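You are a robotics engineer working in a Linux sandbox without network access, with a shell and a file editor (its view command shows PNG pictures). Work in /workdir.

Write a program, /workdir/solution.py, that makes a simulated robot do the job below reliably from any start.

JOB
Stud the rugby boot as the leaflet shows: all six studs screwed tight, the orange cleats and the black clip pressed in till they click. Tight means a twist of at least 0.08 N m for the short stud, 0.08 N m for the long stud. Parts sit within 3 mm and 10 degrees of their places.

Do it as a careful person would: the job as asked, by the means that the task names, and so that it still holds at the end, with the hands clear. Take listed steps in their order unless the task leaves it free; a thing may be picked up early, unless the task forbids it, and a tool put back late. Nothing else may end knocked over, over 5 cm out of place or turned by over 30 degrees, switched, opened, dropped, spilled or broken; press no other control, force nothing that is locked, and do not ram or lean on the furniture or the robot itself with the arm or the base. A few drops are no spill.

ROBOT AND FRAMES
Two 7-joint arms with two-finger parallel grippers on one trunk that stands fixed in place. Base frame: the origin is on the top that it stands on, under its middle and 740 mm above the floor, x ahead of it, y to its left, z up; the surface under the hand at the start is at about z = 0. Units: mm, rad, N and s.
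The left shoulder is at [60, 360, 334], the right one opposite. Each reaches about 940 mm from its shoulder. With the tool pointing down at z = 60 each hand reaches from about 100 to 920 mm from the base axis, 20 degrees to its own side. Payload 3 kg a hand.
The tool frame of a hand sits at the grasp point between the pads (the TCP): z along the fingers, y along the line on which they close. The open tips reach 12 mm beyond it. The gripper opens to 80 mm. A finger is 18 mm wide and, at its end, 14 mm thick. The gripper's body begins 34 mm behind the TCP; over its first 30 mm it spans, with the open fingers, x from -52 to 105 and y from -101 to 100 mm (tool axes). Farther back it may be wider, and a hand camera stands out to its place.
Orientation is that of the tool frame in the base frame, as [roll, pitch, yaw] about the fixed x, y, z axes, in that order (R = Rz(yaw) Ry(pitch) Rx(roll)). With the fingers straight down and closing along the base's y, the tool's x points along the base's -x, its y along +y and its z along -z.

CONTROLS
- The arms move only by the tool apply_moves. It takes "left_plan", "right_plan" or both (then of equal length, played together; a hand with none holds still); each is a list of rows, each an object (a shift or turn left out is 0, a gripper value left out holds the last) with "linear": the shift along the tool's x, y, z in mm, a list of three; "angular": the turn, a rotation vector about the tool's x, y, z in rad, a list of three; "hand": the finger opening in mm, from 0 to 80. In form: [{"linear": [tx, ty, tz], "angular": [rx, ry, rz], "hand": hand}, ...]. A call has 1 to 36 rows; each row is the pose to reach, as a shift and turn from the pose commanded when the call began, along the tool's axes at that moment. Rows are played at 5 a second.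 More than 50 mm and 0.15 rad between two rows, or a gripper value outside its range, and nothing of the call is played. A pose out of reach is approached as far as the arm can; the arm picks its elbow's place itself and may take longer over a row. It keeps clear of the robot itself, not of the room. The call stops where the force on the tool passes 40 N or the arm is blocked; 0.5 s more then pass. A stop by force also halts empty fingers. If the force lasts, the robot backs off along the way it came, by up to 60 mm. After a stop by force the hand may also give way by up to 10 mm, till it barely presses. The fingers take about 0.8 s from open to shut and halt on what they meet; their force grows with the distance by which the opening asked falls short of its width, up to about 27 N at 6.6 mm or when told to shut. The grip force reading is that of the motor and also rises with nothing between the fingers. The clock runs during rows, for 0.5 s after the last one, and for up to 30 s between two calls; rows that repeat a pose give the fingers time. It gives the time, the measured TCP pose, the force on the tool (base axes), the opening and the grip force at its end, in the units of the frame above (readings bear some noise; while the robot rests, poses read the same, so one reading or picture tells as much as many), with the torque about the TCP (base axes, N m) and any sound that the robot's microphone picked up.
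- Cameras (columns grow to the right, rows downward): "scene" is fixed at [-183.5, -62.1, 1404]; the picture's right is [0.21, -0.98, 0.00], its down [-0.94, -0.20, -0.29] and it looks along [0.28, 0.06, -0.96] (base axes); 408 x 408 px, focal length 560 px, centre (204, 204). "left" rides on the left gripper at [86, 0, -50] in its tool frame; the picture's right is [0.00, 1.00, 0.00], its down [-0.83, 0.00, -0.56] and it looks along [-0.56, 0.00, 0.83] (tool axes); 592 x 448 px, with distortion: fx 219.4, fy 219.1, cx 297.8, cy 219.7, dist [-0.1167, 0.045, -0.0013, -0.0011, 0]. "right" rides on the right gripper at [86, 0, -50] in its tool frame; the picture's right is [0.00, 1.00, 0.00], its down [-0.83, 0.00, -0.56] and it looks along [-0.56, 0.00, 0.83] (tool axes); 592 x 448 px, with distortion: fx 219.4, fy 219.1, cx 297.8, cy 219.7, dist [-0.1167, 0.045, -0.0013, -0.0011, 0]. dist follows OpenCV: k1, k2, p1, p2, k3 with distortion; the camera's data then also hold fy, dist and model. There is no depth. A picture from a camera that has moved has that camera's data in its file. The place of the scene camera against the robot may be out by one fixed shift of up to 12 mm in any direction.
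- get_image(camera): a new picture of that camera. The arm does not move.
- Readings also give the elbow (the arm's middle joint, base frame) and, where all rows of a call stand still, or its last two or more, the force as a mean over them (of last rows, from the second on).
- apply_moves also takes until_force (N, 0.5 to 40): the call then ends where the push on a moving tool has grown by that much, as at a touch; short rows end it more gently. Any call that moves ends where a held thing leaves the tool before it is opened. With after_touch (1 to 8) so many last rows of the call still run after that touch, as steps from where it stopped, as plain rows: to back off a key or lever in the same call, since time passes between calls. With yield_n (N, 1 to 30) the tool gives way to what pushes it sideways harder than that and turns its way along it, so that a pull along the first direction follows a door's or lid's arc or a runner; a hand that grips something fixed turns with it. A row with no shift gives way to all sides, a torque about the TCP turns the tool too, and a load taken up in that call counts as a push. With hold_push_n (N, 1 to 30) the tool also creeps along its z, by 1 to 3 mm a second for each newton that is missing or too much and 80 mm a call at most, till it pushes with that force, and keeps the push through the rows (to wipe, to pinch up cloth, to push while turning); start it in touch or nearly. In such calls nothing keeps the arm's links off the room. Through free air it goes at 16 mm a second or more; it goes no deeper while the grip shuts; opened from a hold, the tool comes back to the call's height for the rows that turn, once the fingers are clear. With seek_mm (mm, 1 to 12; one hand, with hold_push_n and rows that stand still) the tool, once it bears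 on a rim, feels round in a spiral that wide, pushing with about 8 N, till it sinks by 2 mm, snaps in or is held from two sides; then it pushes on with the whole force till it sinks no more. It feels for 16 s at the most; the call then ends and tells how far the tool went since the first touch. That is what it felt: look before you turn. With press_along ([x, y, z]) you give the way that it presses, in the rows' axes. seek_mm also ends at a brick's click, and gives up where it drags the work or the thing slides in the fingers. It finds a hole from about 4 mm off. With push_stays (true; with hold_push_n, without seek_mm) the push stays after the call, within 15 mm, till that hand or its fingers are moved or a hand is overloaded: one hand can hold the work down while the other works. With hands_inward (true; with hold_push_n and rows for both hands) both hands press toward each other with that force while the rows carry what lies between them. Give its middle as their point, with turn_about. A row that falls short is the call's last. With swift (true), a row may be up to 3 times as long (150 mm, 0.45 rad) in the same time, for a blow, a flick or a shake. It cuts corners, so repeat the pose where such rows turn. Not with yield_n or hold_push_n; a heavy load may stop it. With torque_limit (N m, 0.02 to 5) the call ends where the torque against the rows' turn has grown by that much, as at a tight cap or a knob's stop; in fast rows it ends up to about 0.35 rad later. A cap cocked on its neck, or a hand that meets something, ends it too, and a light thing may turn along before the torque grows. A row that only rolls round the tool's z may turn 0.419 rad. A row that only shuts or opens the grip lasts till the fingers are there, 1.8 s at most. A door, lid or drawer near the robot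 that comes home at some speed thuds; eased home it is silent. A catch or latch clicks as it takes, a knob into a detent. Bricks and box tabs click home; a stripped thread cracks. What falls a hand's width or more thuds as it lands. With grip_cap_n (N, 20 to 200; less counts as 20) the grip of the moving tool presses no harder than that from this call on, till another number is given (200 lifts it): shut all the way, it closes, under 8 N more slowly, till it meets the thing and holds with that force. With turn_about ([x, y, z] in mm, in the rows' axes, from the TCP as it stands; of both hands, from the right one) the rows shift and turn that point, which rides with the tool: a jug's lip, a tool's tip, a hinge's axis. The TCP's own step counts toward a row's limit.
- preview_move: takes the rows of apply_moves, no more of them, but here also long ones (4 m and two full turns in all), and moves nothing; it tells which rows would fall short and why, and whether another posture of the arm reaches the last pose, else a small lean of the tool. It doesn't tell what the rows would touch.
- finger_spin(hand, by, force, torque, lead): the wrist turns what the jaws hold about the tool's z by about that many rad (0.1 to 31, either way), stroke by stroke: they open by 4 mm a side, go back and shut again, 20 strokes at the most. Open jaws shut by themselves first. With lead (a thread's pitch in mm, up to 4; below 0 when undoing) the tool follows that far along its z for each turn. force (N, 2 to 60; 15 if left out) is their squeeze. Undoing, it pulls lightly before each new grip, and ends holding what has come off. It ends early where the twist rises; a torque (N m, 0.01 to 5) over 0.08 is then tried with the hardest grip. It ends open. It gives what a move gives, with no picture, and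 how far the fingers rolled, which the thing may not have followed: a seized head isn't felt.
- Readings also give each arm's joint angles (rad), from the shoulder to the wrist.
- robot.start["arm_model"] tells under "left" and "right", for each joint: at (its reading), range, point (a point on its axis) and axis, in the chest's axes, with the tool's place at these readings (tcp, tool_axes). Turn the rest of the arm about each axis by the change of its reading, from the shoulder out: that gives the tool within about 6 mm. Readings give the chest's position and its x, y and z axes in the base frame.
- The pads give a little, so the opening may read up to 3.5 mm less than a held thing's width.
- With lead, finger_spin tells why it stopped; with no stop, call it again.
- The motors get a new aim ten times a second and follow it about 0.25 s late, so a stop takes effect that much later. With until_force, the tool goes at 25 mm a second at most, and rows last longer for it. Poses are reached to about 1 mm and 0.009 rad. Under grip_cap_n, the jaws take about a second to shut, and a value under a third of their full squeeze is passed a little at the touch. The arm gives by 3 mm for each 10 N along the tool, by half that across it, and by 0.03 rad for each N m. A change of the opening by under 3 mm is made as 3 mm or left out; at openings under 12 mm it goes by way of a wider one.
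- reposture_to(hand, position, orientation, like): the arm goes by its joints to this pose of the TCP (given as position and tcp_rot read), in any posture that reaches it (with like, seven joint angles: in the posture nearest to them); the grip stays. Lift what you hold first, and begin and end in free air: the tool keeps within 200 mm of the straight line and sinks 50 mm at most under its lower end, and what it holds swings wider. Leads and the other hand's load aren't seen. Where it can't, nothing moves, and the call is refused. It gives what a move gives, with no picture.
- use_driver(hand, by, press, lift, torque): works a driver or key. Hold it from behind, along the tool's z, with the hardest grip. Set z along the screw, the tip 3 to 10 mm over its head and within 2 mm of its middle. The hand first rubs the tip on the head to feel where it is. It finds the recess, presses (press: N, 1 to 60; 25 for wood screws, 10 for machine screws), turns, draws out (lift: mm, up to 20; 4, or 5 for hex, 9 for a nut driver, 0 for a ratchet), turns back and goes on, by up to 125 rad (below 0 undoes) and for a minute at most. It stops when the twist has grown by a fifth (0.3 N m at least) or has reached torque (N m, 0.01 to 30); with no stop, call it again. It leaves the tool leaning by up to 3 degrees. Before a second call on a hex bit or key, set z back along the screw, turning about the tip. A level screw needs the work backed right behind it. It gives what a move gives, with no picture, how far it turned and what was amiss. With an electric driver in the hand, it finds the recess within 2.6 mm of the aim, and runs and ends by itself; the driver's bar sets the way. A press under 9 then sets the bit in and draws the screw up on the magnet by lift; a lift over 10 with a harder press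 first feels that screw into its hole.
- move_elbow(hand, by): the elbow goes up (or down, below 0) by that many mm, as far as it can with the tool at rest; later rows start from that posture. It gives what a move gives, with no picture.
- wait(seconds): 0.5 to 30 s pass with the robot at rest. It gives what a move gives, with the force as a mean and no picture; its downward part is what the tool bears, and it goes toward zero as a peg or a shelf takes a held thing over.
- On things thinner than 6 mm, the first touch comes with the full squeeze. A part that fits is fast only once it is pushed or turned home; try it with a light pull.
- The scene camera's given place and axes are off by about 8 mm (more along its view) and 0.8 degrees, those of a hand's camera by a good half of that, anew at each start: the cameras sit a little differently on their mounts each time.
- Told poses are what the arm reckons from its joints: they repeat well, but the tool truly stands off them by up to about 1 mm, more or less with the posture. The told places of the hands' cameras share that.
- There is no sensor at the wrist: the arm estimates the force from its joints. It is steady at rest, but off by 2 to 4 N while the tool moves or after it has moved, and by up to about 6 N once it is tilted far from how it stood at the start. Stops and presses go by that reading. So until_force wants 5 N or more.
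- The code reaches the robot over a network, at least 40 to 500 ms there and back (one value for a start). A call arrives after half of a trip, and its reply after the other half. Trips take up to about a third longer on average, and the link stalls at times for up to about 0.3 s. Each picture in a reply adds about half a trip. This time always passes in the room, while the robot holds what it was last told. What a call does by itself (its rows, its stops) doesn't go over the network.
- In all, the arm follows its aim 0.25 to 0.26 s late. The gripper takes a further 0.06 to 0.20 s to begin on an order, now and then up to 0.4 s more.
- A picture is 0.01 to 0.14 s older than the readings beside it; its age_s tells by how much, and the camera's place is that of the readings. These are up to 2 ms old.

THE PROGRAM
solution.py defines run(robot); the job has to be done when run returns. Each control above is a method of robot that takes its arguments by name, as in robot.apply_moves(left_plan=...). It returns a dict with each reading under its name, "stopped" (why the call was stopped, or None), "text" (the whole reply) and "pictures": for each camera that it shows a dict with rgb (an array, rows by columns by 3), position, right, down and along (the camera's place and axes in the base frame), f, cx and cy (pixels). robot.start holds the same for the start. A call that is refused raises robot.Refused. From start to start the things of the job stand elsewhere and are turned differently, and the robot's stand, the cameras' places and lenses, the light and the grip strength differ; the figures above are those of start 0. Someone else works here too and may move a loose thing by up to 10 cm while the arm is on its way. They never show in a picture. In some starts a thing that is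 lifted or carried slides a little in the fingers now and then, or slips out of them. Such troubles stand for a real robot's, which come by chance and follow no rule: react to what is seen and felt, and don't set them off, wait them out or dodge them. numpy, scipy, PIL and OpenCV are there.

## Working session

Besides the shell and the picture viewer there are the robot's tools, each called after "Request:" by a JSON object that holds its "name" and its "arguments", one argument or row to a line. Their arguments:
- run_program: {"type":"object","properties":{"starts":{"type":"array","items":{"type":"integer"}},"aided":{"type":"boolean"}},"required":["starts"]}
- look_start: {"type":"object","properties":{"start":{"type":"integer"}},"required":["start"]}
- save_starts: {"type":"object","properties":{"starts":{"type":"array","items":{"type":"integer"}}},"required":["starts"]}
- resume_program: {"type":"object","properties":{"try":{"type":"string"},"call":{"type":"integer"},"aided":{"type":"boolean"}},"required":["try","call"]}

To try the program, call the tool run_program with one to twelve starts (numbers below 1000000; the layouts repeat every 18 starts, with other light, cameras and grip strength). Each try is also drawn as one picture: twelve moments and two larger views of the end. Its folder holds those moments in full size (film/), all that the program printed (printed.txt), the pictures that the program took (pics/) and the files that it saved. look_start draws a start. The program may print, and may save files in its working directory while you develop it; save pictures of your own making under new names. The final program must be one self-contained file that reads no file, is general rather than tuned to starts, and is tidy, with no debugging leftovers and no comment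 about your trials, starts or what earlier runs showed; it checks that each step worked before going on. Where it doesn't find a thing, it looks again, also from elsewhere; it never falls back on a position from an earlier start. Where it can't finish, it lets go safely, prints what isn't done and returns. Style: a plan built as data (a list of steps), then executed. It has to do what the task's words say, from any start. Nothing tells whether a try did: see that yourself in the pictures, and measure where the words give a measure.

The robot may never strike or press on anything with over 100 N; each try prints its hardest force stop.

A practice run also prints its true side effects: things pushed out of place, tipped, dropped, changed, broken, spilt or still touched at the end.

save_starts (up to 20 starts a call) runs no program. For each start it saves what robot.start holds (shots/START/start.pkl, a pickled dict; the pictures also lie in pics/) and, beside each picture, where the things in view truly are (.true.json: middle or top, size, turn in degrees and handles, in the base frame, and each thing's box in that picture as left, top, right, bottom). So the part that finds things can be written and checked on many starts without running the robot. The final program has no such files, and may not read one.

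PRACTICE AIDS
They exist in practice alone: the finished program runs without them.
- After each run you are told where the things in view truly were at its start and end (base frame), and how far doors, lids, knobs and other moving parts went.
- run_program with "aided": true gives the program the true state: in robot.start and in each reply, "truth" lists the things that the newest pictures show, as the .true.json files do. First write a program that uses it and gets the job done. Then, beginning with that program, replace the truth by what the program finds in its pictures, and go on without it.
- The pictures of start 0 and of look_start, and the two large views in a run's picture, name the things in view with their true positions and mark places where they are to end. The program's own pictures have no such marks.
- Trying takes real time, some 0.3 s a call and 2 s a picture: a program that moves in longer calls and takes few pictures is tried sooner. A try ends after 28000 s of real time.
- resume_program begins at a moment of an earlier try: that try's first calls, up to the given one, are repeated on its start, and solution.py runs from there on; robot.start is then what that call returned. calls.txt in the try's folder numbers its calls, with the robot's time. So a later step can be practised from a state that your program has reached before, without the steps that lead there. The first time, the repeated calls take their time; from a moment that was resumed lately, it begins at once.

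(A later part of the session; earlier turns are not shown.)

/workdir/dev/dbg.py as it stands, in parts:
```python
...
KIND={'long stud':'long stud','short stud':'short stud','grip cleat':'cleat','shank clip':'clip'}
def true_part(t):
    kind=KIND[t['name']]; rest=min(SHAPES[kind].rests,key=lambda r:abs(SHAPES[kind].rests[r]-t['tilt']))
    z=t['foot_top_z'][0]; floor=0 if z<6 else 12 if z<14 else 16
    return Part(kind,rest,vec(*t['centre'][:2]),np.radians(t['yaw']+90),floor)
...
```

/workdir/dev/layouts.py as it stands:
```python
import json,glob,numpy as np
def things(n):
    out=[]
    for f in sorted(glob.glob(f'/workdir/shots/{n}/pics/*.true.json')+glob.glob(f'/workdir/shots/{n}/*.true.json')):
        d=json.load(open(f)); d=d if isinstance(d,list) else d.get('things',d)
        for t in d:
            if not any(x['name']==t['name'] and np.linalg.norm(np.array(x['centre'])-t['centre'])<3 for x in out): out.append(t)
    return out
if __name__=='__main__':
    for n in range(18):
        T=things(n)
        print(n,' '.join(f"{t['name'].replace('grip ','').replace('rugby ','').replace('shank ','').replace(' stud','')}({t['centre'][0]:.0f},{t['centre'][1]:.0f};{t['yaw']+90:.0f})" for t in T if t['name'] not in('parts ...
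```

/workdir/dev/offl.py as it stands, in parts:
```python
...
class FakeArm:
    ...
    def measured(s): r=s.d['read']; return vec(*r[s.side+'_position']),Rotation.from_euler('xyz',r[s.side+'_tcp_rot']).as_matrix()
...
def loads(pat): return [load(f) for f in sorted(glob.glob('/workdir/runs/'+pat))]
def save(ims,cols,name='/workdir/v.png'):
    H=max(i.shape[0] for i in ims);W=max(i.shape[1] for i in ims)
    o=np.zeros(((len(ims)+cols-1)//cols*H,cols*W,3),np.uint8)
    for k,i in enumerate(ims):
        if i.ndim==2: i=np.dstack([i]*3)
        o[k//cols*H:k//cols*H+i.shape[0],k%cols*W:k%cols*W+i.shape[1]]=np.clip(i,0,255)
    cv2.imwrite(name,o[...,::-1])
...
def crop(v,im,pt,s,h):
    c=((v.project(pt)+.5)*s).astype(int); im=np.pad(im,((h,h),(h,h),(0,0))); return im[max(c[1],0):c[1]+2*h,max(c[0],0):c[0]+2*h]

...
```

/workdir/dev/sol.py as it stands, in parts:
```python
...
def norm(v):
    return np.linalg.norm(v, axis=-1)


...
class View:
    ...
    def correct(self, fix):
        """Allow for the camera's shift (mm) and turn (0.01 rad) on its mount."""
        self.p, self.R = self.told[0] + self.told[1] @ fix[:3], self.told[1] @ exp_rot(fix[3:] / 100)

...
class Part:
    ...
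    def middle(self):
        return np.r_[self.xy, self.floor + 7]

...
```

Request:
{"name": "run_program", "arguments": {
  "starts": [18,19,20,23,24,25,26,30,31,32,33,35],
  "aided": true
}}

```text
start 18: the program ran to its end; ended at 403 s after 258 calls; force stops 0; side effects: none; picture: runs/020_start18/film.png
truly, at the start (base frame, mm): long stud middle [292.0, 281.0, 8.0], turned -76.0 degrees; long stud middle [199.0, 110.0, 8.0], turned -16.0 degrees; short stud middle [185.0, -90.0, 8.0], turned -137.0 degrees; short stud middle [157.0, 136.0, 8.0], turned 166.0 degrees; short stud middle [387.0, 39.0, 8.0], turned -41.0 degrees; short stud middle [378.0, 0.0, 8.0], turned -38.0 degrees; grip cleat middle [120.0, 50.0, 6.0], turned 172.0 degrees; grip cleat middle [352.0, -148.0, 6.0], turned 80.0 degrees; grip cleat middle [328.0, 102.0, 6.0], turned -109.0 degrees; grip cleat middle [343.0, -101.0, 6.0], turned 94.0 degrees; shank clip middle [50.0, -191.0, 8.0], turned 151.0 degrees; parts bin middle [501.0, 395.0, 63.0], turned -87.0 degrees; leaflet middle [521.0, -29.0, 133.0], turned -91.0 degrees; rugby boot middle [256.0, -50.0, 79.0], turned -90.0 degrees; cleat holder middle [266.0, -290.0, 8.0], turned -90.0 degrees; stud holder middle [266.0, 185.0, 8.0], turned -90.0 degrees
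truly, at the end (base frame, mm): long stud middle [292.0, 281.0, 8.0], turned -76.0 degrees; long stud middle [199.0, 110.0, 8.0], turned -16.0 degrees; short stud middle [185.0, -90.0, 8.0], turned -137.0 degrees; short stud middle [157.0, 136.0, 8.0], turned 166.0 degrees; short stud middle [387.0, 39.0, 8.0], turned -41.0 degrees; short stud middle [331.0, 17.0, 8.0], turned -44.0 degrees; grip cleat middle [120.0, 50.0, 6.0], turned 172.0 degrees; grip cleat middle [328.0, 102.0, 6.0], turned -109.0 degrees; grip cleat middle [343.0, -101.0, 6.0], turned 94.0 degrees; shank clip middle [50.0, -191.0, 8.0], turned 151.0 degrees; stud holder middle [266.0, 185.0, 8.0], turned -90.0 degrees; parts bin middle [501.0, 395.0, 63.0], turned -87.0 degrees; rugby boot middle [256.0, -50.0, 79.0], turned -90.0 degrees; leaflet middle [547.0, -31.0, 133.0], turned -91.0 degrees
sole (array([258.5, -52.5, 123. ,   0. ,   0. ,   0. ]), np.float64(0.2177728357732249))
boot [255.59 -49.15 125.16  -0.03   0.13   0.01] [array([ 0.84, -0.58,  8.37, -0.11,  1.22, -0.35]), array([ 0.77, -2.48, -4.56, -0.03,  0.19,  0.19])] [[256.0, -50.0, 79.0]] 83.9
leaflet [420.25 -49.15   0.  ] -1.085726870465227 7.804568767547607 true [521.0, -29.0, 133.0] -1.0 11 83.9
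leaflet [445.51 -49.15   0.  ] -1.2624724952403472 4.048688888549805 true [547.0, -31.0, 133.0] -1.0 11 137.9
clip [  50. -191.] right 7.7 174.7
cleat [ 352. -148.] right 4.3 190.8
cleat [ 343. -101.] right 8.7 211.3
no grip Part(kind='short stud', rest='lying', xy=array([185., -90.]), yaw=np.float64(-0.8203047484373349), floor=0, seen_by=None, staged=False)
short stud [378.   0.] left 6.2 261.1
short stud [387.  39.] left 4.7 274.9
cleat [120.  50.] left 4.5 307.3
cleat [328. 102.] left 4.1 319.2
long stud [199. 110.] right 6.1 338.8
short stud [157. 136.] right 2.9 366.0
long stud [292. 281.] right 2.0 402.2

start 19: the program ran to its end; ended at 336 s after 258 calls; force stops 0; side effects: none; picture: runs/020_start19/film.png
truly, at the start (base frame, mm): long stud middle [364.0, 65.0, 8.0], turned -170.0 degrees; long stud middle [419.0, 65.0, 8.0], turned 122.0 degrees; short stud middle [239.0, 213.0, 8.0], turned 53.0 degrees; short stud middle [311.0, 235.0, 8.0], turned -146.0 degrees; short stud middle [181.0, 102.0, 8.0], turned 59.0 degrees; short stud middle [437.0, -188.0, 8.0], turned 73.0 degrees; grip cleat middle [139.0, -170.0, 6.0], turned -45.0 degrees; grip cleat middle [210.0, -184.0, 6.0], turned 53.0 degrees; grip cleat middle [383.0, -201.0, 6.0], turned 147.0 degrees; grip cleat middle [195.0, -441.0, 6.0], turned 157.0 degrees; shank clip middle [411.0, -40.0, 8.0], turned -97.0 degrees; leaflet middle [567.0, -104.0, 133.0], turned -90.0 degrees; rugby boot middle [306.0, -100.0, 79.0], turned -90.0 degrees; parts bin middle [551.0, 345.0, 63.0], turned -87.0 degrees
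truly, at the end (base frame, mm): long stud middle [364.0, 65.0, 8.0], turned -170.0 degrees; long stud middle [419.0, 65.0, 8.0], turned 122.0 degrees; short stud middle [239.0, 213.0, 8.0], turned 53.0 degrees; short stud middle [311.0, 235.0, 8.0], turned -146.0 degrees; short stud middle [181.0, 102.0, 8.0], turned 59.0 degrees; grip cleat middle [139.0, -170.0, 6.0], turned -45.0 degrees; grip cleat middle [199.0, -258.0, 6.0], turned 54.0 degrees; shank clip middle [411.0, -40.0, 8.0], turned -97.0 degrees; stud holder middle [305.0, 147.0, 8.0], turned -97.0 degrees; parts bin middle [551.0, 345.0, 63.0], turned -87.0 degrees; rugby boot middle [306.0, -100.0, 79.0], turned -90.0 degrees; leaflet middle [603.0, -107.0, 133.0], turned -90.0 degrees
sole (array([ 309.5 , -100.5 ,  123.  ,    0.  ,    0.  ,    3.49]), np.float64(0.2643780323085829))
boot [306.92 -98.81 122.1   -0.11  -0.13  -0.26] [array([ 1.76, -3.47,  0.25,  0.29, -0.84,  0.03]), array([ 2.63, -2.33,  4.96,  0.02, -0.22,  0.8 ])] [[306.0, -100.0, 79.0]] 75.7
leaflet [468.26 -98.81   0.  ] -0.5949389831253251 7.6267266273498535 true [567.0, -104.0, 133.0] 0.0 11 75.7
leaflet [504.11 -98.81   0.  ] -0.4951832506745884 3.850285768508911 true [603.0, -107.0, 133.0] 0.0 11 122.8
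TROUBLE the left hand stopped 7 mm short on its way (None)
cleat [ 383. -201.] right 8.7 173.9
short stud [ 437. -188.] right 2.9 186.0
cleat [ 210. -184.] left 4.3 217.7
cleat [ 139. -170.] left 1.5 244.6
clip [411. -40.] left 3.9 262.4
long stud [364.  65.] right 3.4 290.7
long stud [419.  65.] right 1.5 302.1
short stud [181. 102.] right 1.8 313.3
short stud [239. 213.] right 2.0 326.4
short stud [311. 235.] right 2.3 335.3

start 20: the program ran to its end; ended at 303 s after 243 calls; force stops 0; side effects: none; picture: runs/020_start20/film.png
truly, at the start (base frame, mm): long stud middle [237.0, 224.0, 8.0], turned -15.0 degrees; long stud middle [443.0, -47.0, 8.0], turned 145.0 degrees; short stud middle [330.0, 101.0, 8.0], turned 135.0 degrees; short stud middle [264.0, 8.0, 8.0], turned -19.0 degrees; short stud middle [498.0, 129.0, 8.0], turned -99.0 degrees; short stud middle [457.0, 132.0, 8.0], turned 140.0 degrees; grip cleat middle [475.0, -94.0, 6.0], turned -83.0 degrees; grip cleat middle [284.0, -55.0, 6.0], turned 40.0 degrees; grip cleat middle [190.0, -147.0, 6.0], turned 159.0 degrees; grip cleat middle [240.0, 68.0, 6.0], turned -98.0 degrees; shank clip middle [464.0, 55.0, 8.0], turned -173.0 degrees; leaflet middle [623.0, -50.0, 133.0], turned -90.0 degrees; parts bin middle [601.0, 395.0, 63.0], turned -87.0 degrees; rugby boot middle [356.0, -50.0, 79.0], turned -90.0 degrees
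truly, at the end (base frame, mm): long stud middle [237.0, 224.0, 8.0], turned -15.0 degrees; long stud middle [443.0, -47.0, 8.0], turned 145.0 degrees; short stud middle [330.0, 101.0, 8.0], turned 135.0 degrees; short stud middle [264.0, 8.0, 8.0], turned -19.0 degrees; short stud middle [498.0, 129.0, 8.0], turned -99.0 degrees; short stud middle [457.0, 132.0, 8.0], turned 140.0 degrees; grip cleat middle [511.0, -41.0, 6.0], turned -84.0 degrees; grip cleat middle [284.0, -55.0, 6.0], turned 40.0 degrees; grip cleat middle [190.0, -147.0, 6.0], turned 159.0 degrees; grip cleat middle [240.0, 68.0, 6.0], turned -98.0 degrees; shank clip middle [464.0, 55.0, 8.0], turned -173.0 degrees; stud holder middle [366.0, 185.0, 8.0], turned -90.0 degrees; rugby boot middle [356.0, -50.0, 79.0], turned -90.0 degrees; parts bin middle [601.0, 395.0, 63.0], turned -87.0 degrees
sole (array([360.5, -48. , 123. ,   0. ,   0. ,   0. ]), np.float64(0.2355679209661036))
boot [355.25 -50.36 124.21   0.08   0.42   0.03] [array([  2.93,   2.09, -14.49,  -0.18,   0.17,  -0.01]), array([ 1.89, -6.64,  0.28, -0.17, -0.51, -0.55])] [[356.0, -50.0, 79.0]] 70.2
leaflet [522.47 -50.36   0.  ] -0.3021457122760201 6.833385944366455 true [623.0, -50.0, 133.0] 0.0 11 70.2
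leaflet [548.18 -50.36   0.  ] -0.5900321752255879 3.0118470191955566 true [648.0, -51.0, 133.0] 0.0 11 114.5
cleat [ 190. -147.] left 2.0 141.2
cleat [475. -94.] left 3.7 153.5
cleat [284. -55.] right 9.6 173.5
long stud [443. -47.] right 7.6 194.8
short stud [264.   8.] right 3.6 209.4
clip [464.  55.] right 10.2 226.2
cleat [240.  68.] right 2.6 256.9
short stud [330. 101.] right 10.5 269.4
short stud [498. 129.] right 1.7 281.2
short stud [457. 132.] right 3.0 289.1
long stud [237. 224.] right 2.5 302.7

start 23: the program ran to its end; ended at 376 s after 331 calls; force stops 0; side effects: none; picture: runs/020_start23/film.png
truly, at the start (base frame, mm): long stud middle [264.0, 408.0, 8.0], turned 158.0 degrees; long stud middle [278.0, 247.0, 8.0], turned 59.0 degrees; short stud middle [227.0, 194.0, 8.0], turned 130.0 degrees; short stud middle [468.0, 402.0, 8.0], turned -49.0 degrees; short stud middle [356.0, 304.0, 8.0], turned -107.0 degrees; short stud middle [442.0, 48.0, 8.0], turned -14.0 degrees; grip cleat middle [439.0, 247.0, 6.0], turned 10.0 degrees; grip cleat middle [214.0, 90.0, 6.0], turned -63.0 degrees; grip cleat middle [318.0, -20.0, 6.0], turned -54.0 degrees; grip cleat middle [450.0, -20.0, 6.0], turned -31.0 degrees; shank clip middle [121.0, -148.0, 8.0], turned -132.0 degrees; leaflet middle [600.0, 115.0, 133.0], turned -95.0 degrees; rugby boot middle [356.0, 150.0, 79.0], turned -90.0 degrees; parts bin middle [601.0, 595.0, 63.0], turned -87.0 degrees; stud holder middle [366.0, 385.0, 8.0], turned -90.0 degrees; cleat holder middle [366.0, -90.0, 8.0], turned -90.0 degrees
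truly, at the end (base frame, mm): long stud middle [264.0, 408.0, 8.0], turned 158.0 degrees; long stud middle [278.0, 247.0, 8.0], turned 59.0 degrees; short stud middle [227.0, 194.0, 8.0], turned 130.0 degrees; short stud middle [468.0, 402.0, 8.0], turned -49.0 degrees; short stud middle [356.0, 304.0, 8.0], turned -107.0 degrees; short stud middle [442.0, 48.0, 8.0], turned -14.0 degrees; grip cleat middle [439.0, 247.0, 6.0], turned 10.0 degrees; grip cleat middle [214.0, 90.0, 6.0], turned -63.0 degrees; grip cleat middle [318.0, -20.0, 6.0], turned -54.0 degrees; grip cleat middle [450.0, -20.0, 6.0], turned -31.0 degrees; shank clip middle [121.0, -148.0, 8.0], turned -132.0 degrees; stud holder middle [366.0, 385.0, 8.0], turned -90.0 degrees; rugby boot middle [356.0, 150.0, 79.0], turned -90.0 degrees; parts bin middle [601.0, 595.0, 63.0], turned -87.0 degrees
sole (array([356. , 148.5, 123. ,   0. ,   0. ,   0. ]), np.float64(0.2496267365946174))
boot [356.02 149.45 122.9    0.28   0.34   0.35] [array([-0.91,  1.29, -5.52,  0.53,  1.18, -0.01]), array([-0.06,  1.54,  1.66, -0.01, -0.63,  0.79])] [[356.0, 150.0, 79.0]] 78.5
leaflet [506.23 149.45   0.  ] -5.228729468528469 6.178843975067139 true [600.0, 115.0, 133.0] -5.0 11 78.5
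leaflet [545.84 149.45   0.  ] -3.9930804921965954 2.6124868392944336 true [640.0, 110.0, 133.0] -4.0 11 131.4
clip [ 121. -148.] left 3.1 162.8
cleat [318. -20.] right 4.9 182.0
cleat [450. -20.] right 3.4 193.1
short stud [442.  48.] right 6.6 206.3
cleat [214.  90.] right 1.7 219.1
short stud [227. 194.] right 2.4 242.7
long stud [278. 247.] right 6.3 275.8
cleat [439. 247.] left 4.6 310.1
short stud [356. 304.] left 13.1 333.1
short stud [468. 402.] left 2.7 344.0
long stud [264. 408.] right 4.6 375.3

start 24: the program ran to its end; ended at 336 s after 268 calls; force stops 0; side effects: none; picture: runs/020_start24/film.png
truly, at the start (base frame, mm): long stud middle [222.0, 164.0, 8.0], turned -158.0 degrees; long stud middle [446.0, -15.0, 8.0], turned -70.0 degrees; short stud middle [246.0, -27.0, 8.0], turned -168.0 degrees; short stud middle [494.0, 133.0, 8.0], turned -146.0 degrees; short stud middle [407.0, 407.0, 8.0], turned -109.0 degrees; short stud middle [434.0, 57.0, 8.0], turned 151.0 degrees; grip cleat middle [170.0, -134.0, 6.0], turned 132.0 degrees; grip cleat middle [473.0, -103.0, 6.0], turned 65.0 degrees; grip cleat middle [343.0, -307.0, 6.0], turned 22.0 degrees; grip cleat middle [335.0, -110.0, 6.0], turned 165.0 degrees; shank clip middle [416.0, -73.0, 7.0], turned 87.0 degrees; rugby boot middle [356.0, 50.0, 79.0], turned -90.0 degrees; clipboard middle [601.0, -395.0, 9.0], turned -176.0 degrees; leaflet middle [623.0, 50.0, 133.0], turned -90.0 degrees; cleat holder middle [366.0, -190.0, 8.0], turned -90.0 degrees; stud holder middle [366.0, 285.0, 8.0], turned -90.0 degrees
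truly, at the end (base frame, mm): long stud middle [222.0, 164.0, 8.0], turned -158.0 degrees; long stud middle [446.0, -15.0, 8.0], turned -70.0 degrees; short stud middle [246.0, -27.0, 8.0], turned -168.0 degrees; short stud middle [494.0, 133.0, 8.0], turned -146.0 degrees; short stud middle [407.0, 407.0, 8.0], turned -109.0 degrees; short stud middle [434.0, 57.0, 8.0], turned 151.0 degrees; grip cleat middle [170.0, -134.0, 6.0], turned 132.0 degrees; grip cleat middle [473.0, -103.0, 6.0], turned 65.0 degrees; grip cleat middle [343.0, -307.0, 6.0], turned 22.0 degrees; grip cleat middle [335.0, -110.0, 6.0], turned 165.0 degrees; shank clip middle [416.0, -73.0, 7.0], turned 87.0 degrees; stud holder middle [366.0, 285.0, 8.0], turned -90.0 degrees; parts bin middle [601.0, 495.0, 63.0], turned -87.0 degrees; rugby boot middle [356.0, 50.0, 79.0], turned -90.0 degrees; clipboard middle [601.0, -395.0, 9.0], turned -176.0 degrees; leaflet middle [654.0, 48.0, 133.0], turned -90.0 degrees
sole (array([348.5,  46.5, 123. ,   0. ,   0. ,   0. ]), np.float64(0.21187142549337867))
boot [355.35  50.72 122.52   0.02   0.25  -0.04] [array([ 2.83,  4.68,  4.85, -0.26,  0.03, -0.45]), array([-5.12,  2.98, 10.44,  0.57,  0.48, -0.46])] [[356.0, 50.0, 79.0]] 78.1
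leaflet [523.34  50.72   0.  ] -0.3816512998755029 6.1603193283081055 true [623.0, 50.0, 133.0] 0.0 11 78.1
leaflet [553.98  50.72   0.  ] 0.022521046146499645 2.7250895500183105 true [654.0, 48.0, 133.0] 0.0 11 124.7
cleat [ 343. -307.] left 1.5 145.3
cleat [ 170. -134.] left 1.5 161.2
cleat [ 335. -110.] right 6.8 184.7
cleat [ 473. -103.] right 2.3 208.2
clip [416. -73.] right 11.2 225.8
short stud [246. -27.] right 3.7 239.6
long stud [446. -15.] right 5.9 255.9
short stud [434.  57.] right 7.1 275.4
short stud [494. 133.] right 4.0 289.4
long stud [222. 164.] right 2.8 315.1
short stud [407. 407.] left 2.5 336.1

start 25: the program ran to its end; ended at 364 s after 238 calls; force stops 0; side effects: none; picture: runs/020_start25/film.png
truly, at the start (base frame, mm): long stud middle [397.0, 447.0, 8.0], turned -157.0 degrees; long stud middle [266.0, 232.0, 8.0], turned -133.0 degrees; short stud middle [287.0, 462.0, 8.0], turned -127.0 degrees; short stud middle [455.0, 221.0, 8.0], turned -73.0 degrees; short stud middle [393.0, 328.0, 8.0], turned -79.0 degrees; short stud middle [312.0, 307.0, 8.0], turned 70.0 degrees; grip cleat middle [314.0, 226.0, 18.0], turned -121.0 degrees; grip cleat middle [253.0, -85.0, 6.0], turned 147.0 degrees; grip cleat middle [403.0, -207.0, 6.0], turned 78.0 degrees; grip cleat middle [438.0, 104.0, 6.0], turned -16.0 degrees; shank clip middle [158.0, -125.0, 8.0], turned 168.0 degrees; leaflet middle [605.0, 124.0, 133.0], turned -90.0 degrees; rugby boot middle [356.0, 150.0, 79.0], turned -90.0 degrees; stud holder middle [366.0, 385.0, 8.0], turned -90.0 degrees; cleat holder middle [366.0, -90.0, 8.0], turned -90.0 degrees
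truly, at the end (base frame, mm): long stud middle [266.0, 232.0, 8.0], turned -133.0 degrees; short stud middle [287.0, 462.0, 8.0], turned -127.0 degrees; short stud middle [455.0, 221.0, 8.0], turned -73.0 degrees; short stud middle [393.0, 328.0, 8.0], turned -79.0 degrees; short stud middle [312.0, 307.0, 8.0], turned 70.0 degrees; grip cleat middle [314.0, 226.0, 18.0], turned -121.0 degrees; grip cleat middle [253.0, -85.0, 6.0], turned 147.0 degrees; grip cleat middle [403.0, -207.0, 6.0], turned 78.0 degrees; grip cleat middle [438.0, 104.0, 6.0], turned -16.0 degrees; shank clip middle [158.0, -125.0, 8.0], turned 168.0 degrees; stud holder middle [366.0, 385.0, 8.0], turned -90.0 degrees; rugby boot middle [356.0, 150.0, 79.0], turned -90.0 degrees; parts bin middle [601.0, 595.0, 63.0], turned -87.0 degrees; clipboard middle [601.0, -295.0, 9.0], turned -176.0 degrees
sole (array([353., 147., 123.,   0.,   0.,   0.]), np.float64(0.12333340982765376))
boot [355.24 150.76 123.54   0.07   0.26   0.46] [array([  4.91,  -2.81, -16.82,  -0.05,  -0.68,  -0.73]), array([-1.62,  4.72, -6.86,  0.4 ,  0.51,  0.11])] [[356.0, 150.0, 79.0]] 86.2
leaflet [506.3  150.76   0.  ] -0.22758408880535927 6.555888652801514 true [605.0, 124.0, 133.0] 0.0 11 86.2
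leaflet [543.45 150.76   0.  ] -0.449896364401736 2.8146750926971436 true [642.0, 122.0, 133.0] 0.0 11 138.4
cleat [ 403. -207.] right 1.7 157.2
clip [ 158. -125.] left 2.5 178.5
cleat [253. -85.] left 2.2 188.5
cleat [438. 104.] left 10.8 207.2
short stud [455. 221.] left 3.5 226.9
no grip Part(kind='cleat', rest='lying', xy=array([314., 226.]), yaw=np.float64(-0.5410520681182421), floor=12, seen_by=None, staged=False)
long stud [266. 232.] right 4.5 275.0
short stud [312. 307.] right 7.8 292.4
short stud [393. 328.] left 7.3 336.1
long stud [397. 447.] left 4.1 346.6
short stud [287. 462.] left 1.7 363.6

start 26: the program ran to its end; ended at 301 s after 235 calls; force stops 0; side effects: none; picture: runs/020_start26/film.png
truly, at the start (base frame, mm): long stud middle [389.0, 174.0, 8.0], turned -23.0 degrees; grip cleat middle [420.0, -151.0, 6.0], turned 156.0 degrees; grip cleat middle [393.0, -105.0, 6.0], turned -170.0 degrees; grip cleat middle [402.0, 11.0, 6.0], turned 35.0 degrees; shank clip middle [376.0, -391.0, 8.0], turned 12.0 degrees; leaflet middle [573.0, 0.0, 133.0], turned -90.0 degrees; rugby boot middle [306.0, 0.0, 79.0], turned -90.0 degrees; clipboard middle [551.0, -445.0, 9.0], turned -176.0 degrees; cleat holder middle [316.0, -240.0, 8.0], turned -90.0 degrees; stud holder middle [316.0, 235.0, 8.0], turned -90.0 degrees; parts bin middle [551.0, 445.0, 63.0], turned -87.0 degrees
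truly, at the end (base frame, mm): long stud middle [182.0, -85.0, 8.0], turned 36.0 degrees; long stud middle [389.0, 174.0, 8.0], turned -23.0 degrees; short stud middle [209.0, 288.0, 8.0], turned -43.0 degrees; short stud middle [187.0, 201.0, 8.0], turned -35.0 degrees; short stud middle [214.0, -6.0, 8.0], turned -35.0 degrees; grip cleat middle [420.0, -151.0, 6.0], turned 156.0 degrees; grip cleat middle [393.0, -105.0, 6.0], turned -170.0 degrees; grip cleat middle [402.0, 11.0, 6.0], turned 35.0 degrees; shank clip middle [389.0, -334.0, 7.0], turned 15.0 degrees; stud holder middle [316.0, 235.0, 8.0], turned -90.0 degrees; rugby boot middle [306.0, 0.0, 79.0], turned -90.0 degrees; parts bin middle [551.0, 445.0, 63.0], turned -87.0 degrees
sole (array([305. ,   1.5, 123. ,   0. ,   0. ,   0. ]), np.float64(0.2874097934060164))
boot [306.7   -1.3  124.17   0.1   -0.59   0.19] [array([-0.89,  0.76, -3.05, -0.02,  0.01, -0.47]), array([-0.87,  4.9 ,  8.54, -0.03,  0.07, -0.16])] [[306.0, 0.0, 79.0]] 70.2
leaflet [473.94  -1.3    0.  ] -0.2428705985829814 8.091973304748535 true [573.0, 0.0, 133.0] 0.0 11 70.2
leaflet [496.51  -1.3    0.  ] -0.41440123732301365 3.991638422012329 true [595.0, -2.0, 133.0] 0.0 11 113.3
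gone Part(kind='clip', rest='upright', xy=array([ 376., -391.]), yaw=np.float64(1.7802358370342162), floor=0, seen_by=None, staged=False)
cleat [ 420. -151.] right 4.1 134.2
cleat [ 178. -144.] left 2.9 156.8
cleat [ 393. -105.] left 7.1 167.3
long stud [182. -85.] left 4.7 178.3
short stud [214.  -6.] left 5.9 192.6
cleat [402.  11.] left 6.3 209.3
short stud [246. 143.] right 4.3 233.9
long stud [389. 174.] right 5.6 246.2
short stud [187. 201.] right 3.9 270.1
short stud [209. 288.] right 4.3 300.5

start 30: the program ran to its end; ended at 327 s after 276 calls; force stops 0; side effects: none; picture: runs/020_start30/film.png
truly, at the start (base frame, mm): long stud middle [438.0, -64.0, 8.0], turned 46.0 degrees; long stud middle [306.0, 359.0, 8.0], turned 8.0 degrees; short stud middle [244.0, 125.0, 8.0], turned -70.0 degrees; short stud middle [246.0, 191.0, 8.0], turned -105.0 degrees; short stud middle [367.0, 393.0, 8.0], turned 78.0 degrees; short stud middle [427.0, 142.0, 8.0], turned -153.0 degrees; grip cleat middle [407.0, -222.0, 6.0], turned -116.0 degrees; grip cleat middle [399.0, -143.0, 6.0], turned 5.0 degrees; grip cleat middle [284.0, 26.0, 6.0], turned -145.0 degrees; grip cleat middle [360.0, -328.0, 6.0], turned -95.0 degrees; shank clip middle [222.0, -82.0, 7.0], turned -114.0 degrees; rugby boot middle [356.0, 50.0, 79.0], turned -90.0 degrees; leaflet middle [615.0, 18.0, 133.0], turned -88.0 degrees; stud holder middle [366.0, 285.0, 8.0], turned -90.0 degrees
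truly, at the end (base frame, mm): long stud middle [438.0, -64.0, 8.0], turned 46.0 degrees; long stud middle [306.0, 359.0, 8.0], turned 8.0 degrees; short stud middle [367.0, 393.0, 8.0], turned 78.0 degrees; short stud middle [438.0, 74.0, 8.0], turned -154.0 degrees; grip cleat middle [407.0, -222.0, 6.0], turned -116.0 degrees; grip cleat middle [399.0, -143.0, 6.0], turned 5.0 degrees; grip cleat middle [360.0, -328.0, 6.0], turned -95.0 degrees; stud holder middle [366.0, 285.0, 8.0], turned -90.0 degrees; parts bin middle [601.0, 495.0, 63.0], turned -87.0 degrees; rugby boot middle [356.0, 50.0, 79.0], turned -90.0 degrees
sole (array([362.,  54., 123.,   0.,   0.,   0.]), np.float64(0.11022600820600892))
boot [356.69  51.55 123.58   0.01   0.5    0.02] [array([-0.25, -0.67, -8.89,  0.08, -1.41,  0.14]), array([-2.32, -0.63, -8.55,  1.04,  0.65,  0.35])] [[356.0, 50.0, 79.0]] 72.2
leaflet [515.61  51.55   0.  ] 2.305819407943479 7.137526988983154 true [615.0, 18.0, 133.0] 2.0 11 72.2
leaflet [555.39  51.55   0.  ] -0.22078668454336256 2.9815640449523926 true [654.0, 18.0, 133.0] 0.0 11 114.2
cleat [ 360. -328.] right 2.5 126.0
cleat [ 407. -222.] right 1.7 137.9
cleat [ 399. -143.] right 2.5 153.5
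clip [222. -82.] left 4.5 173.8
long stud [438. -64.] right 5.4 194.3
cleat [284.  26.] right 10.7 214.0
short stud [244. 125.] right 2.5 235.9
short stud [427. 142.] right 6.3 260.1
short stud [246. 191.] right 2.8 290.6
long stud [306. 359.] right 1.8 302.9
short stud [367. 393.] right 3.0 327.1

start 31: the program ran to its end; ended at 335 s after 232 calls; force stops 0; side effects: none; picture: runs/020_start31/film.png
truly, at the start (base frame, mm): long stud middle [264.0, 3.0, 8.0], turned -179.0 degrees; long stud middle [436.0, 41.0, 8.0], turned 150.0 degrees; short stud middle [259.0, 146.0, 8.0], turned 123.0 degrees; short stud middle [447.0, 138.0, 8.0], turned -169.0 degrees; short stud middle [222.0, 290.0, 8.0], turned -73.0 degrees; short stud middle [465.0, 363.0, 8.0], turned 39.0 degrees; grip cleat middle [480.0, -71.0, 6.0], turned -1.0 degrees; grip cleat middle [218.0, -175.0, 6.0], turned -59.0 degrees; grip cleat middle [291.0, -257.0, 6.0], turned 157.0 degrees; grip cleat middle [509.0, -195.0, 6.0], turned -167.0 degrees; shank clip middle [489.0, 68.0, 8.0], turned -117.0 degrees; leaflet middle [623.0, 50.0, 133.0], turned -90.0 degrees; parts bin middle [601.0, 495.0, 63.0], turned -87.0 degrees; rugby boot middle [356.0, 50.0, 79.0], turned -90.0 degrees; clipboard middle [601.0, -395.0, 9.0], turned -176.0 degrees; stud holder middle [309.0, 303.0, 8.0], turned -123.0 degrees
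truly, at the end (base frame, mm): long stud middle [436.0, 41.0, 8.0], turned 150.0 degrees; short stud middle [259.0, 146.0, 8.0], turned 123.0 degrees; short stud middle [447.0, 138.0, 8.0], turned -169.0 degrees; short stud middle [222.0, 290.0, 8.0], turned -73.0 degrees; short stud middle [465.0, 363.0, 8.0], turned 39.0 degrees; grip cleat middle [480.0, -71.0, 6.0], turned -1.0 degrees; grip cleat middle [218.0, -175.0, 6.0], turned -59.0 degrees; grip cleat middle [509.0, -195.0, 6.0], turned -167.0 degrees; shank clip middle [489.0, 68.0, 8.0], turned -117.0 degrees; stud holder middle [309.0, 303.0, 8.0], turned -123.0 degrees; parts bin middle [601.0, 495.0, 63.0], turned -87.0 degrees; rugby boot middle [356.0, 50.0, 79.0], turned -90.0 degrees; leaflet middle [654.0, 49.0, 133.0], turned -90.0 degrees
sole (array([351.5,  49.5, 123. ,   0. ,   0. ,   0. ]), np.float64(0.23992486227866613))
boot [356.77  51.08 124.33   0.17   0.24   0.21] [array([ 0.32,  2.37,  3.07, -0.64,  0.63, -0.32]), array([-1.52, -1.02,  0.58, -0.28,  0.08,  0.1 ])] [[356.0, 50.0, 79.0]] 79.4
leaflet [523.66  51.08   0.  ] 0.15505950095276308 6.731111526489258 true [623.0, 50.0, 133.0] 0.0 11 79.4
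leaflet [553.33  51.08   0.  ] 0.13481154176204366 2.9561288356781006 true [654.0, 49.0, 133.0] 0.0 11 129.0
cleat [ 291. -257.] left 1.5 150.3
cleat [ 509. -195.] left 4.1 161.7
cleat [ 218. -175.] left 1.5 175.2
cleat [480. -71.] left 3.2 190.5
long stud [264.   3.] left 5.0 208.0
long stud [436.  41.] left 9.5 230.4
clip [489.  68.] left 4.9 243.1
short stud [447. 138.] left 3.9 257.1
short stud [259. 146.] right 3.1 294.7
short stud [222. 290.] right 3.4 310.1
short stud [465. 363.] right 5.6 334.3

start 32: the program ran to its end; ended at 325 s after 239 calls; force stops 0; side effects: none; picture: runs/020_start32/film.png
truly, at the start (base frame, mm): long stud middle [500.0, 91.0, 8.0], turned 131.0 degrees; long stud middle [381.0, 119.0, 8.0], turned -3.0 degrees; short stud middle [425.0, 306.0, 8.0], turned 76.0 degrees; short stud middle [234.0, 220.0, 8.0], turned -166.0 degrees; short stud middle [324.0, 302.0, 8.0], turned 158.0 degrees; short stud middle [286.0, 264.0, 8.0], turned -93.0 degrees; grip cleat middle [447.0, -32.0, 6.0], turned -14.0 degrees; grip cleat middle [479.0, -111.0, 6.0], turned -96.0 degrees; grip cleat middle [299.0, -21.0, 6.0], turned -130.0 degrees; grip cleat middle [484.0, -280.0, 6.0], turned -29.0 degrees; shank clip middle [257.0, -190.0, 8.0], turned 172.0 degrees; leaflet middle [623.0, -50.0, 133.0], turned -90.0 degrees; parts bin middle [601.0, 395.0, 63.0], turned -87.0 degrees
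truly, at the end (base frame, mm): long stud middle [500.0, 91.0, 8.0], turned 131.0 degrees; long stud middle [381.0, 119.0, 8.0], turned -3.0 degrees; short stud middle [425.0, 306.0, 8.0], turned 76.0 degrees; short stud middle [234.0, 220.0, 8.0], turned -166.0 degrees; short stud middle [324.0, 302.0, 8.0], turned 158.0 degrees; short stud middle [286.0, 264.0, 8.0], turned -93.0 degrees; grip cleat middle [447.0, -32.0, 6.0], turned -14.0 degrees; grip cleat middle [479.0, -111.0, 6.0], turned -96.0 degrees; grip cleat middle [299.0, -21.0, 6.0], turned -130.0 degrees; grip cleat middle [484.0, -280.0, 6.0], turned -29.0 degrees; shank clip middle [257.0, -190.0, 8.0], turned 172.0 degrees; stud holder middle [366.0, 185.0, 8.0], turned -90.0 degrees; parts bin middle [601.0, 395.0, 63.0], turned -87.0 degrees; rugby boot middle [356.0, -50.0, 79.0], turned -90.0 degrees; leaflet middle [654.0, -51.0, 133.0], turned -90.0 degrees
sole (array([354.5, -51. , 123. ,   0. ,   0. ,   0. ]), np.float64(0.25473271203207504))
boot [356.04 -47.74 123.01   0.4    0.31   0.17] [array([-2.  ,  2.38, -4.75,  0.22,  0.44, -0.67]), array([ 2.54,  2.74, -1.55, -0.23,  0.41, -1.24])] [[356.0, -50.0, 79.0]] 80.4
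leaflet [524.8  -47.74   0.  ] -0.07379882794415377 6.845099925994873 true [623.0, -50.0, 133.0] 0.0 11 80.4
leaflet [556.1  -47.74   0.  ] -0.16440538539787494 2.9296579360961914 true [654.0, -51.0, 133.0] 0.0 11 131.1
cleat [ 484. -280.] right 2.3 147.5
clip [ 257. -190.] left 3.9 166.6
cleat [ 479. -111.] left 2.8 179.2
cleat [447. -32.] left 5.2 198.8
cleat [299. -21.] right 12.2 221.8
long stud [500.  91.] right 3.7 236.7
long stud [381. 119.] left 4.5 263.8
short stud [234. 220.] right 1.7 286.9
short stud [286. 264.] right 2.5 297.7
short stud [324. 302.] right 1.5 307.3
short stud [425. 306.] right 4.0 324.2

start 33: the program ran to its end; ended at 368 s after 265 calls; force stops 0; side effects: none; picture: runs/020_start33/film.png
truly, at the start (base frame, mm): long stud middle [158.0, 5.0, 8.0], turned 155.0 degrees; long stud middle [391.0, 111.0, 8.0], turned -112.0 degrees; short stud middle [231.0, 317.0, 8.0], turned 55.0 degrees; short stud middle [181.0, 247.0, 8.0], turned 130.0 degrees; short stud middle [272.0, 151.0, 8.0], turned 41.0 degrees; short stud middle [378.0, 190.0, 8.0], turned 60.0 degrees; grip cleat middle [141.0, -138.0, 6.0], turned -70.0 degrees; grip cleat middle [323.0, -157.0, 6.0], turned -25.0 degrees; grip cleat middle [311.0, -357.0, 6.0], turned -17.0 degrees; grip cleat middle [143.0, -82.0, 6.0], turned -19.0 degrees; shank clip middle [355.0, 27.0, 8.0], turned 143.0 degrees; leaflet middle [520.0, 6.0, 133.0], turned -90.0 degrees; parts bin middle [501.0, 445.0, 63.0], turned -87.0 degrees; rugby boot middle [256.0, 0.0, 79.0], turned -90.0 degrees; cleat holder middle [266.0, -240.0, 8.0], turned -90.0 degrees; stud holder middle [266.0, 235.0, 8.0], turned -90.0 degrees
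truly, at the end (base frame, mm): long stud middle [158.0, 5.0, 8.0], turned 155.0 degrees; long stud middle [391.0, 111.0, 8.0], turned -112.0 degrees; short stud middle [231.0, 317.0, 8.0], turned 55.0 degrees; short stud middle [181.0, 247.0, 8.0], turned 130.0 degrees; short stud middle [272.0, 151.0, 8.0], turned 41.0 degrees; short stud middle [378.0, 190.0, 8.0], turned 60.0 degrees; grip cleat middle [141.0, -138.0, 6.0], turned -70.0 degrees; grip cleat middle [143.0, -82.0, 6.0], turned -19.0 degrees; shank clip middle [355.0, 27.0, 8.0], turned 143.0 degrees; stud holder middle [266.0, 235.0, 8.0], turned -90.0 degrees; parts bin middle [501.0, 445.0, 63.0], turned -87.0 degrees; rugby boot middle [256.0, 0.0, 79.0], turned -90.0 degrees
sole (array([255.5,  -3. , 123. ,   0. ,   0. ,   0. ]), np.float64(0.1946530229558468))
boot [256.59   0.8  124.91  -0.01  -0.48   0.28] [array([ 1.56,  0.58, -6.66,  0.09, -0.31, -0.4 ]), array([ 4.39,  2.49, -4.07,  0.2 ,  0.23, -0.64])] [[256.0, 0.0, 79.0]] 87.3
leaflet [421.5   0.8   0. ] 0.27840943887239167 7.8695526123046875 true [520.0, 6.0, 133.0] 0.0 11 87.3
leaflet [450.66   0.8    0.  ] 0.7558888392183072 3.912346601486206 true [549.0, 5.0, 133.0] 1.0 11 139.8
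cleat [ 311. -357.] left 1.8 163.8
cleat [ 323. -157.] left 4.1 178.5
cleat [ 141. -138.] left 3.3 226.3
cleat [143. -82.] left 4.0 239.5
long stud [158.   5.] left 8.4 254.4
clip [355.  27.] left 7.3 272.3
long stud [391. 111.] left 2.5 286.1
short stud [272. 151.] right 15.4 307.2
short stud [378. 190.] right 2.4 319.9
short stud [181. 247.] right 6.5 336.0
short stud [231. 317.] right 4.8 367.9

start 35: the program ran to its end; ended at 372 s after 223 calls; force stops 0; side effects: none; picture: runs/020_start35/film.png
truly, at the start (base frame, mm): long stud middle [469.0, 93.0, 8.0], turned -147.0 degrees; long stud middle [277.0, 333.0, 8.0], turned 30.0 degrees; short stud middle [427.0, 194.0, 9.0], turned -54.0 degrees; short stud middle [228.0, 244.0, 8.0], turned 146.0 degrees; short stud middle [220.0, 29.0, 8.0], turned 148.0 degrees; short stud middle [435.0, 317.0, 8.0], turned -38.0 degrees; grip cleat middle [179.0, -126.0, 6.0], turned 10.0 degrees; grip cleat middle [215.0, 78.0, 6.0], turned 2.0 degrees; grip cleat middle [271.0, 78.0, 6.0], turned 177.0 degrees; grip cleat middle [270.0, -26.0, 6.0], turned 145.0 degrees; shank clip middle [451.0, -187.0, 8.0], turned -41.0 degrees; leaflet middle [604.0, -7.0, 133.0], turned -88.0 degrees; rugby boot middle [356.0, 0.0, 79.0], turned -90.0 degrees; parts bin middle [601.0, 445.0, 63.0], turned -87.0 degrees; stud holder middle [341.0, 207.0, 8.0], turned -108.0 degrees
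truly, at the end (base frame, mm): long stud middle [277.0, 333.0, 8.0], turned 30.0 degrees; short stud middle [228.0, 244.0, 8.0], turned 146.0 degrees; short stud middle [220.0, 29.0, 8.0], turned 148.0 degrees; short stud middle [435.0, 317.0, 8.0], turned -38.0 degrees; grip cleat middle [179.0, -126.0, 6.0], turned 10.0 degrees; grip cleat middle [215.0, 78.0, 6.0], turned 2.0 degrees; grip cleat middle [271.0, 78.0, 6.0], turned 177.0 degrees; grip cleat middle [270.0, -26.0, 6.0], turned 145.0 degrees; shank clip middle [451.0, -187.0, 8.0], turned -41.0 degrees; stud holder middle [341.0, 207.0, 8.0], turned -108.0 degrees; parts bin middle [601.0, 445.0, 63.0], turned -87.0 degrees
sole (array([356. ,  -1.5, 123. ,   0. ,   0. ,   0. ]), np.float64(0.3040387068575958))
boot [355.48   0.34 124.4    0.24   0.34  -0.15] [array([-0.55, -0.99,  6.42, -0.28,  0.25,  0.64]), array([ 0.92, -0.53, -5.68, -0.14, -0.47, -0.04])] [[356.0, 0.0, 79.0]] 90.6
leaflet [502.81   0.34   0.  ] 1.5674158530004045 7.508354663848877 true [604.0, -7.0, 133.0] 2.0 11 90.6
leaflet [538.58   0.34   0.  ] 1.5694703739027442 3.356475830078125 true [640.0, -8.0, 133.0] 2.0 11 145.5
clip [ 451. -187.] right 5.3 165.8
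cleat [ 179. -126.] left 1.5 194.6
cleat [270. -26.] right 5.2 217.6
short stud [220.  29.] right 3.6 233.9
cleat [215.  78.] right 2.7 248.9
cleat [271.  78.] right 3.7 298.5
long stud [469.  93.] right 4.8 315.1
short stud [427. 194.] right 10.3 329.8
short stud [228. 244.] right 2.5 345.0
short stud [435. 317.] right 3.2 358.9
long stud [277. 333.] right 1.5 371.9
```

```bash
cd /workdir/runs; for n in 18 20 26 24 30; do echo $n; grep -h "make_room>line " 020_start$n/log.txt | grep -v look | cut -c1-230; done; grep -h -B2 -A1 "stopped" 020_start19/log.txt | tail -5 | cut -c1-200; grep -n "left p=\[.*-4[0-9][0-9]" 020_start19/log.txt | cut -c1-200; ls 020_start18 | head -60 | tr '\n' ' '
```

```text
18
50 apply make_room>line left p=[503.9 -50.3 130.7] gap=80.0 F=[-2.6 -2.   0.6] t=106.5 [ 0.91  0.41 -0.18  2.16 -1.22  0.34  1.88] ['stopped in row 19 (left hand): the force on the tool changed by as much as was asked; the command
51 apply make_room>line left p=[455.  -50.  129.7] gap=80.0 F=[-1.8 -1.6 -1.9] t=107.7 [ 0.98  0.34 -0.17  2.26 -1.29  0.38  2.  ] 
20
50 apply make_room>line left p=[606.6 -51.4 130.7] gap=80.1 F=[0.  1.  0.6] t=92.3 [ 0.74  0.57 -0.12  1.92 -1.05  0.33  1.61] ['stopped in row 18 (left hand): the force on the tool changed by as much as was asked; the commanded '
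51 apply make_room>line left p=[556.7 -50.7 129.5] gap=80.1 F=[-0.7  1.1  0.8] t=93.3 [ 0.83  0.49 -0.15  2.04 -1.16  0.33  1.76] 
26
50 apply make_room>line left p=[553.1  -1.4 129.7] gap=80.0 F=[-3.  -0.3 -0.7] t=91.6 [ 0.65  0.42 -0.04  2.14 -1.33  0.32  1.84] ['head pan, tilt: [0.007, 1.004]', 'stopped in row 17 (left hand): the force on the tool changed by 
51 apply make_room>line left p=[508.3  -1.9 129.6] gap=80.0 F=[-2.5 -1.2  0. ] t=92.4 [ 0.7   0.35 -0.04  2.24 -1.41  0.34  1.96] ['head pan, tilt: [0.007, 1.004]']
24
50 apply make_room>line left p=[612.   49.8 129.8] gap=80.0 F=[-8.1  0.7  7. ] t=100.4 [ 0.65  0.47 -0.2   2.08 -1.27  0.19  1.71] 
51 apply make_room>line left p=[614.   49.5 131.3] gap=80.0 F=[-9.7  2.1  8.7] t=101.2 [ 0.64  0.47 -0.2   2.08 -1.27  0.19  1.7 ] 
52 apply make_room>line left p=[556.5  50.  129.1] gap=80.0 F=[0.  1.2 0.5] t=102.4 [ 0.73  0.38 -0.24  2.22 -1.44  0.21  1.91] 
30
50 apply make_room>line left p=[609.7  55.6 129.5] gap=79.9 F=[-2.   1.3  3.8] t=93.2 [ 0.62  0.46 -0.17  2.1  -1.3   0.22  1.76] 
51 apply make_room>line left p=[551.   53.2 128.8] gap=79.9 F=[ 0.7 -1.6  0.6] t=94.2 [ 0.71  0.36 -0.19  2.24 -1.44  0.26  1.95] 
0005_sweep_left.pkl 0008_sweep_left.pkl 0011_sweep_left.pkl 0015_sweep_right.pkl 0018_sweep_right.pkl 0021_sweep_right.pkl 0024_find_boot_right.pkl 0027_find_boot_right.pkl 0030_find_boot_right.pkl 0034_find_boot_right.pkl 0038_find_boot_left.pkl 0041_find_boot_left.pkl 0044_find_boot_left.pkl 0048_find_boot_left.pkl 0054_sweep_left.pkl 0057_sweep_left.pkl 0060_sweep_left.pkl 0065_sweep_right.pkl 0068_sweep_right.pkl 0071_sweep_right.pkl 0076_close_left.pkl 0084_hover_right.pkl 0088_close_right.pkl 0092_hover_right.pkl 0097_close_right.pkl 0102_hover_right.pkl 0106_close_right.pkl 0114_close_left.pkl 0119_hover_left.pkl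 0123_close_left.pkl 0127_hover_left.pkl 0134_close_right.pkl 0139_hover_left.pkl 0143_close_left.pkl 0147_hover_left.pkl 0153_close_right.pkl 0157_hover_right.pkl 0164_close_right.pkl 0168_hover_right.pkl 0172_close_right.pkl 0179_hover_right.pkl calls.txt film film.png log.txt pics printed.txt solution.py 
```

```bash
cd /workdir/dev; cat >> offl.py <<'E'
import os
def run_views(folder):
    V=loads(folder+'/*.pkl'); fix={v.side:v.d['fix'] for v in V}
    for v in V: v.correct(fix[v.side]); v.tag=os.path.basename(v.f).split('_',1)[1].rsplit('_',1)[0]; v.n=int(os.path.basename(v.f)[:4]); v.T=v.d['truth'] or []
    return V
def loose(T): return [true_part(t) for t in T if t['name'] in KIND and t['centre'][2]<40]
def target(v,V=None):
    P=loose(v.T)
    if not P: return None
    if v.tag in('hover','confirm'): p,R=FakeArm(v.d,v.side).measured(); aim=p[:2]
    else: aim=v.p[:2]
    return min(P,key=lambda q:norm(q.xy-aim))
D=[18,19,20,23,24,25,26,30,31,32,33,35]
E
cat > t_x.py <<'E'
exec(open('/workdir/dev/offl.py').read())
ims=[]
for n in D:
    for v in run_views(f'020_start{n}'):
        if v.tag in('close','hover'):
            p=target(v)
            if p and p.kind=='short stud':
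                im=cv2.resize(v.rgb,None,fx=2,fy=2,interpolation=cv2.INTER_CUBIC).clip(0,255).astype(np.uint8); ims.append(crop(v,im,p.middle(),2,60))
save(ims[:96],12); print(len(ims))
E
python t_x.py
```

```text
94
```

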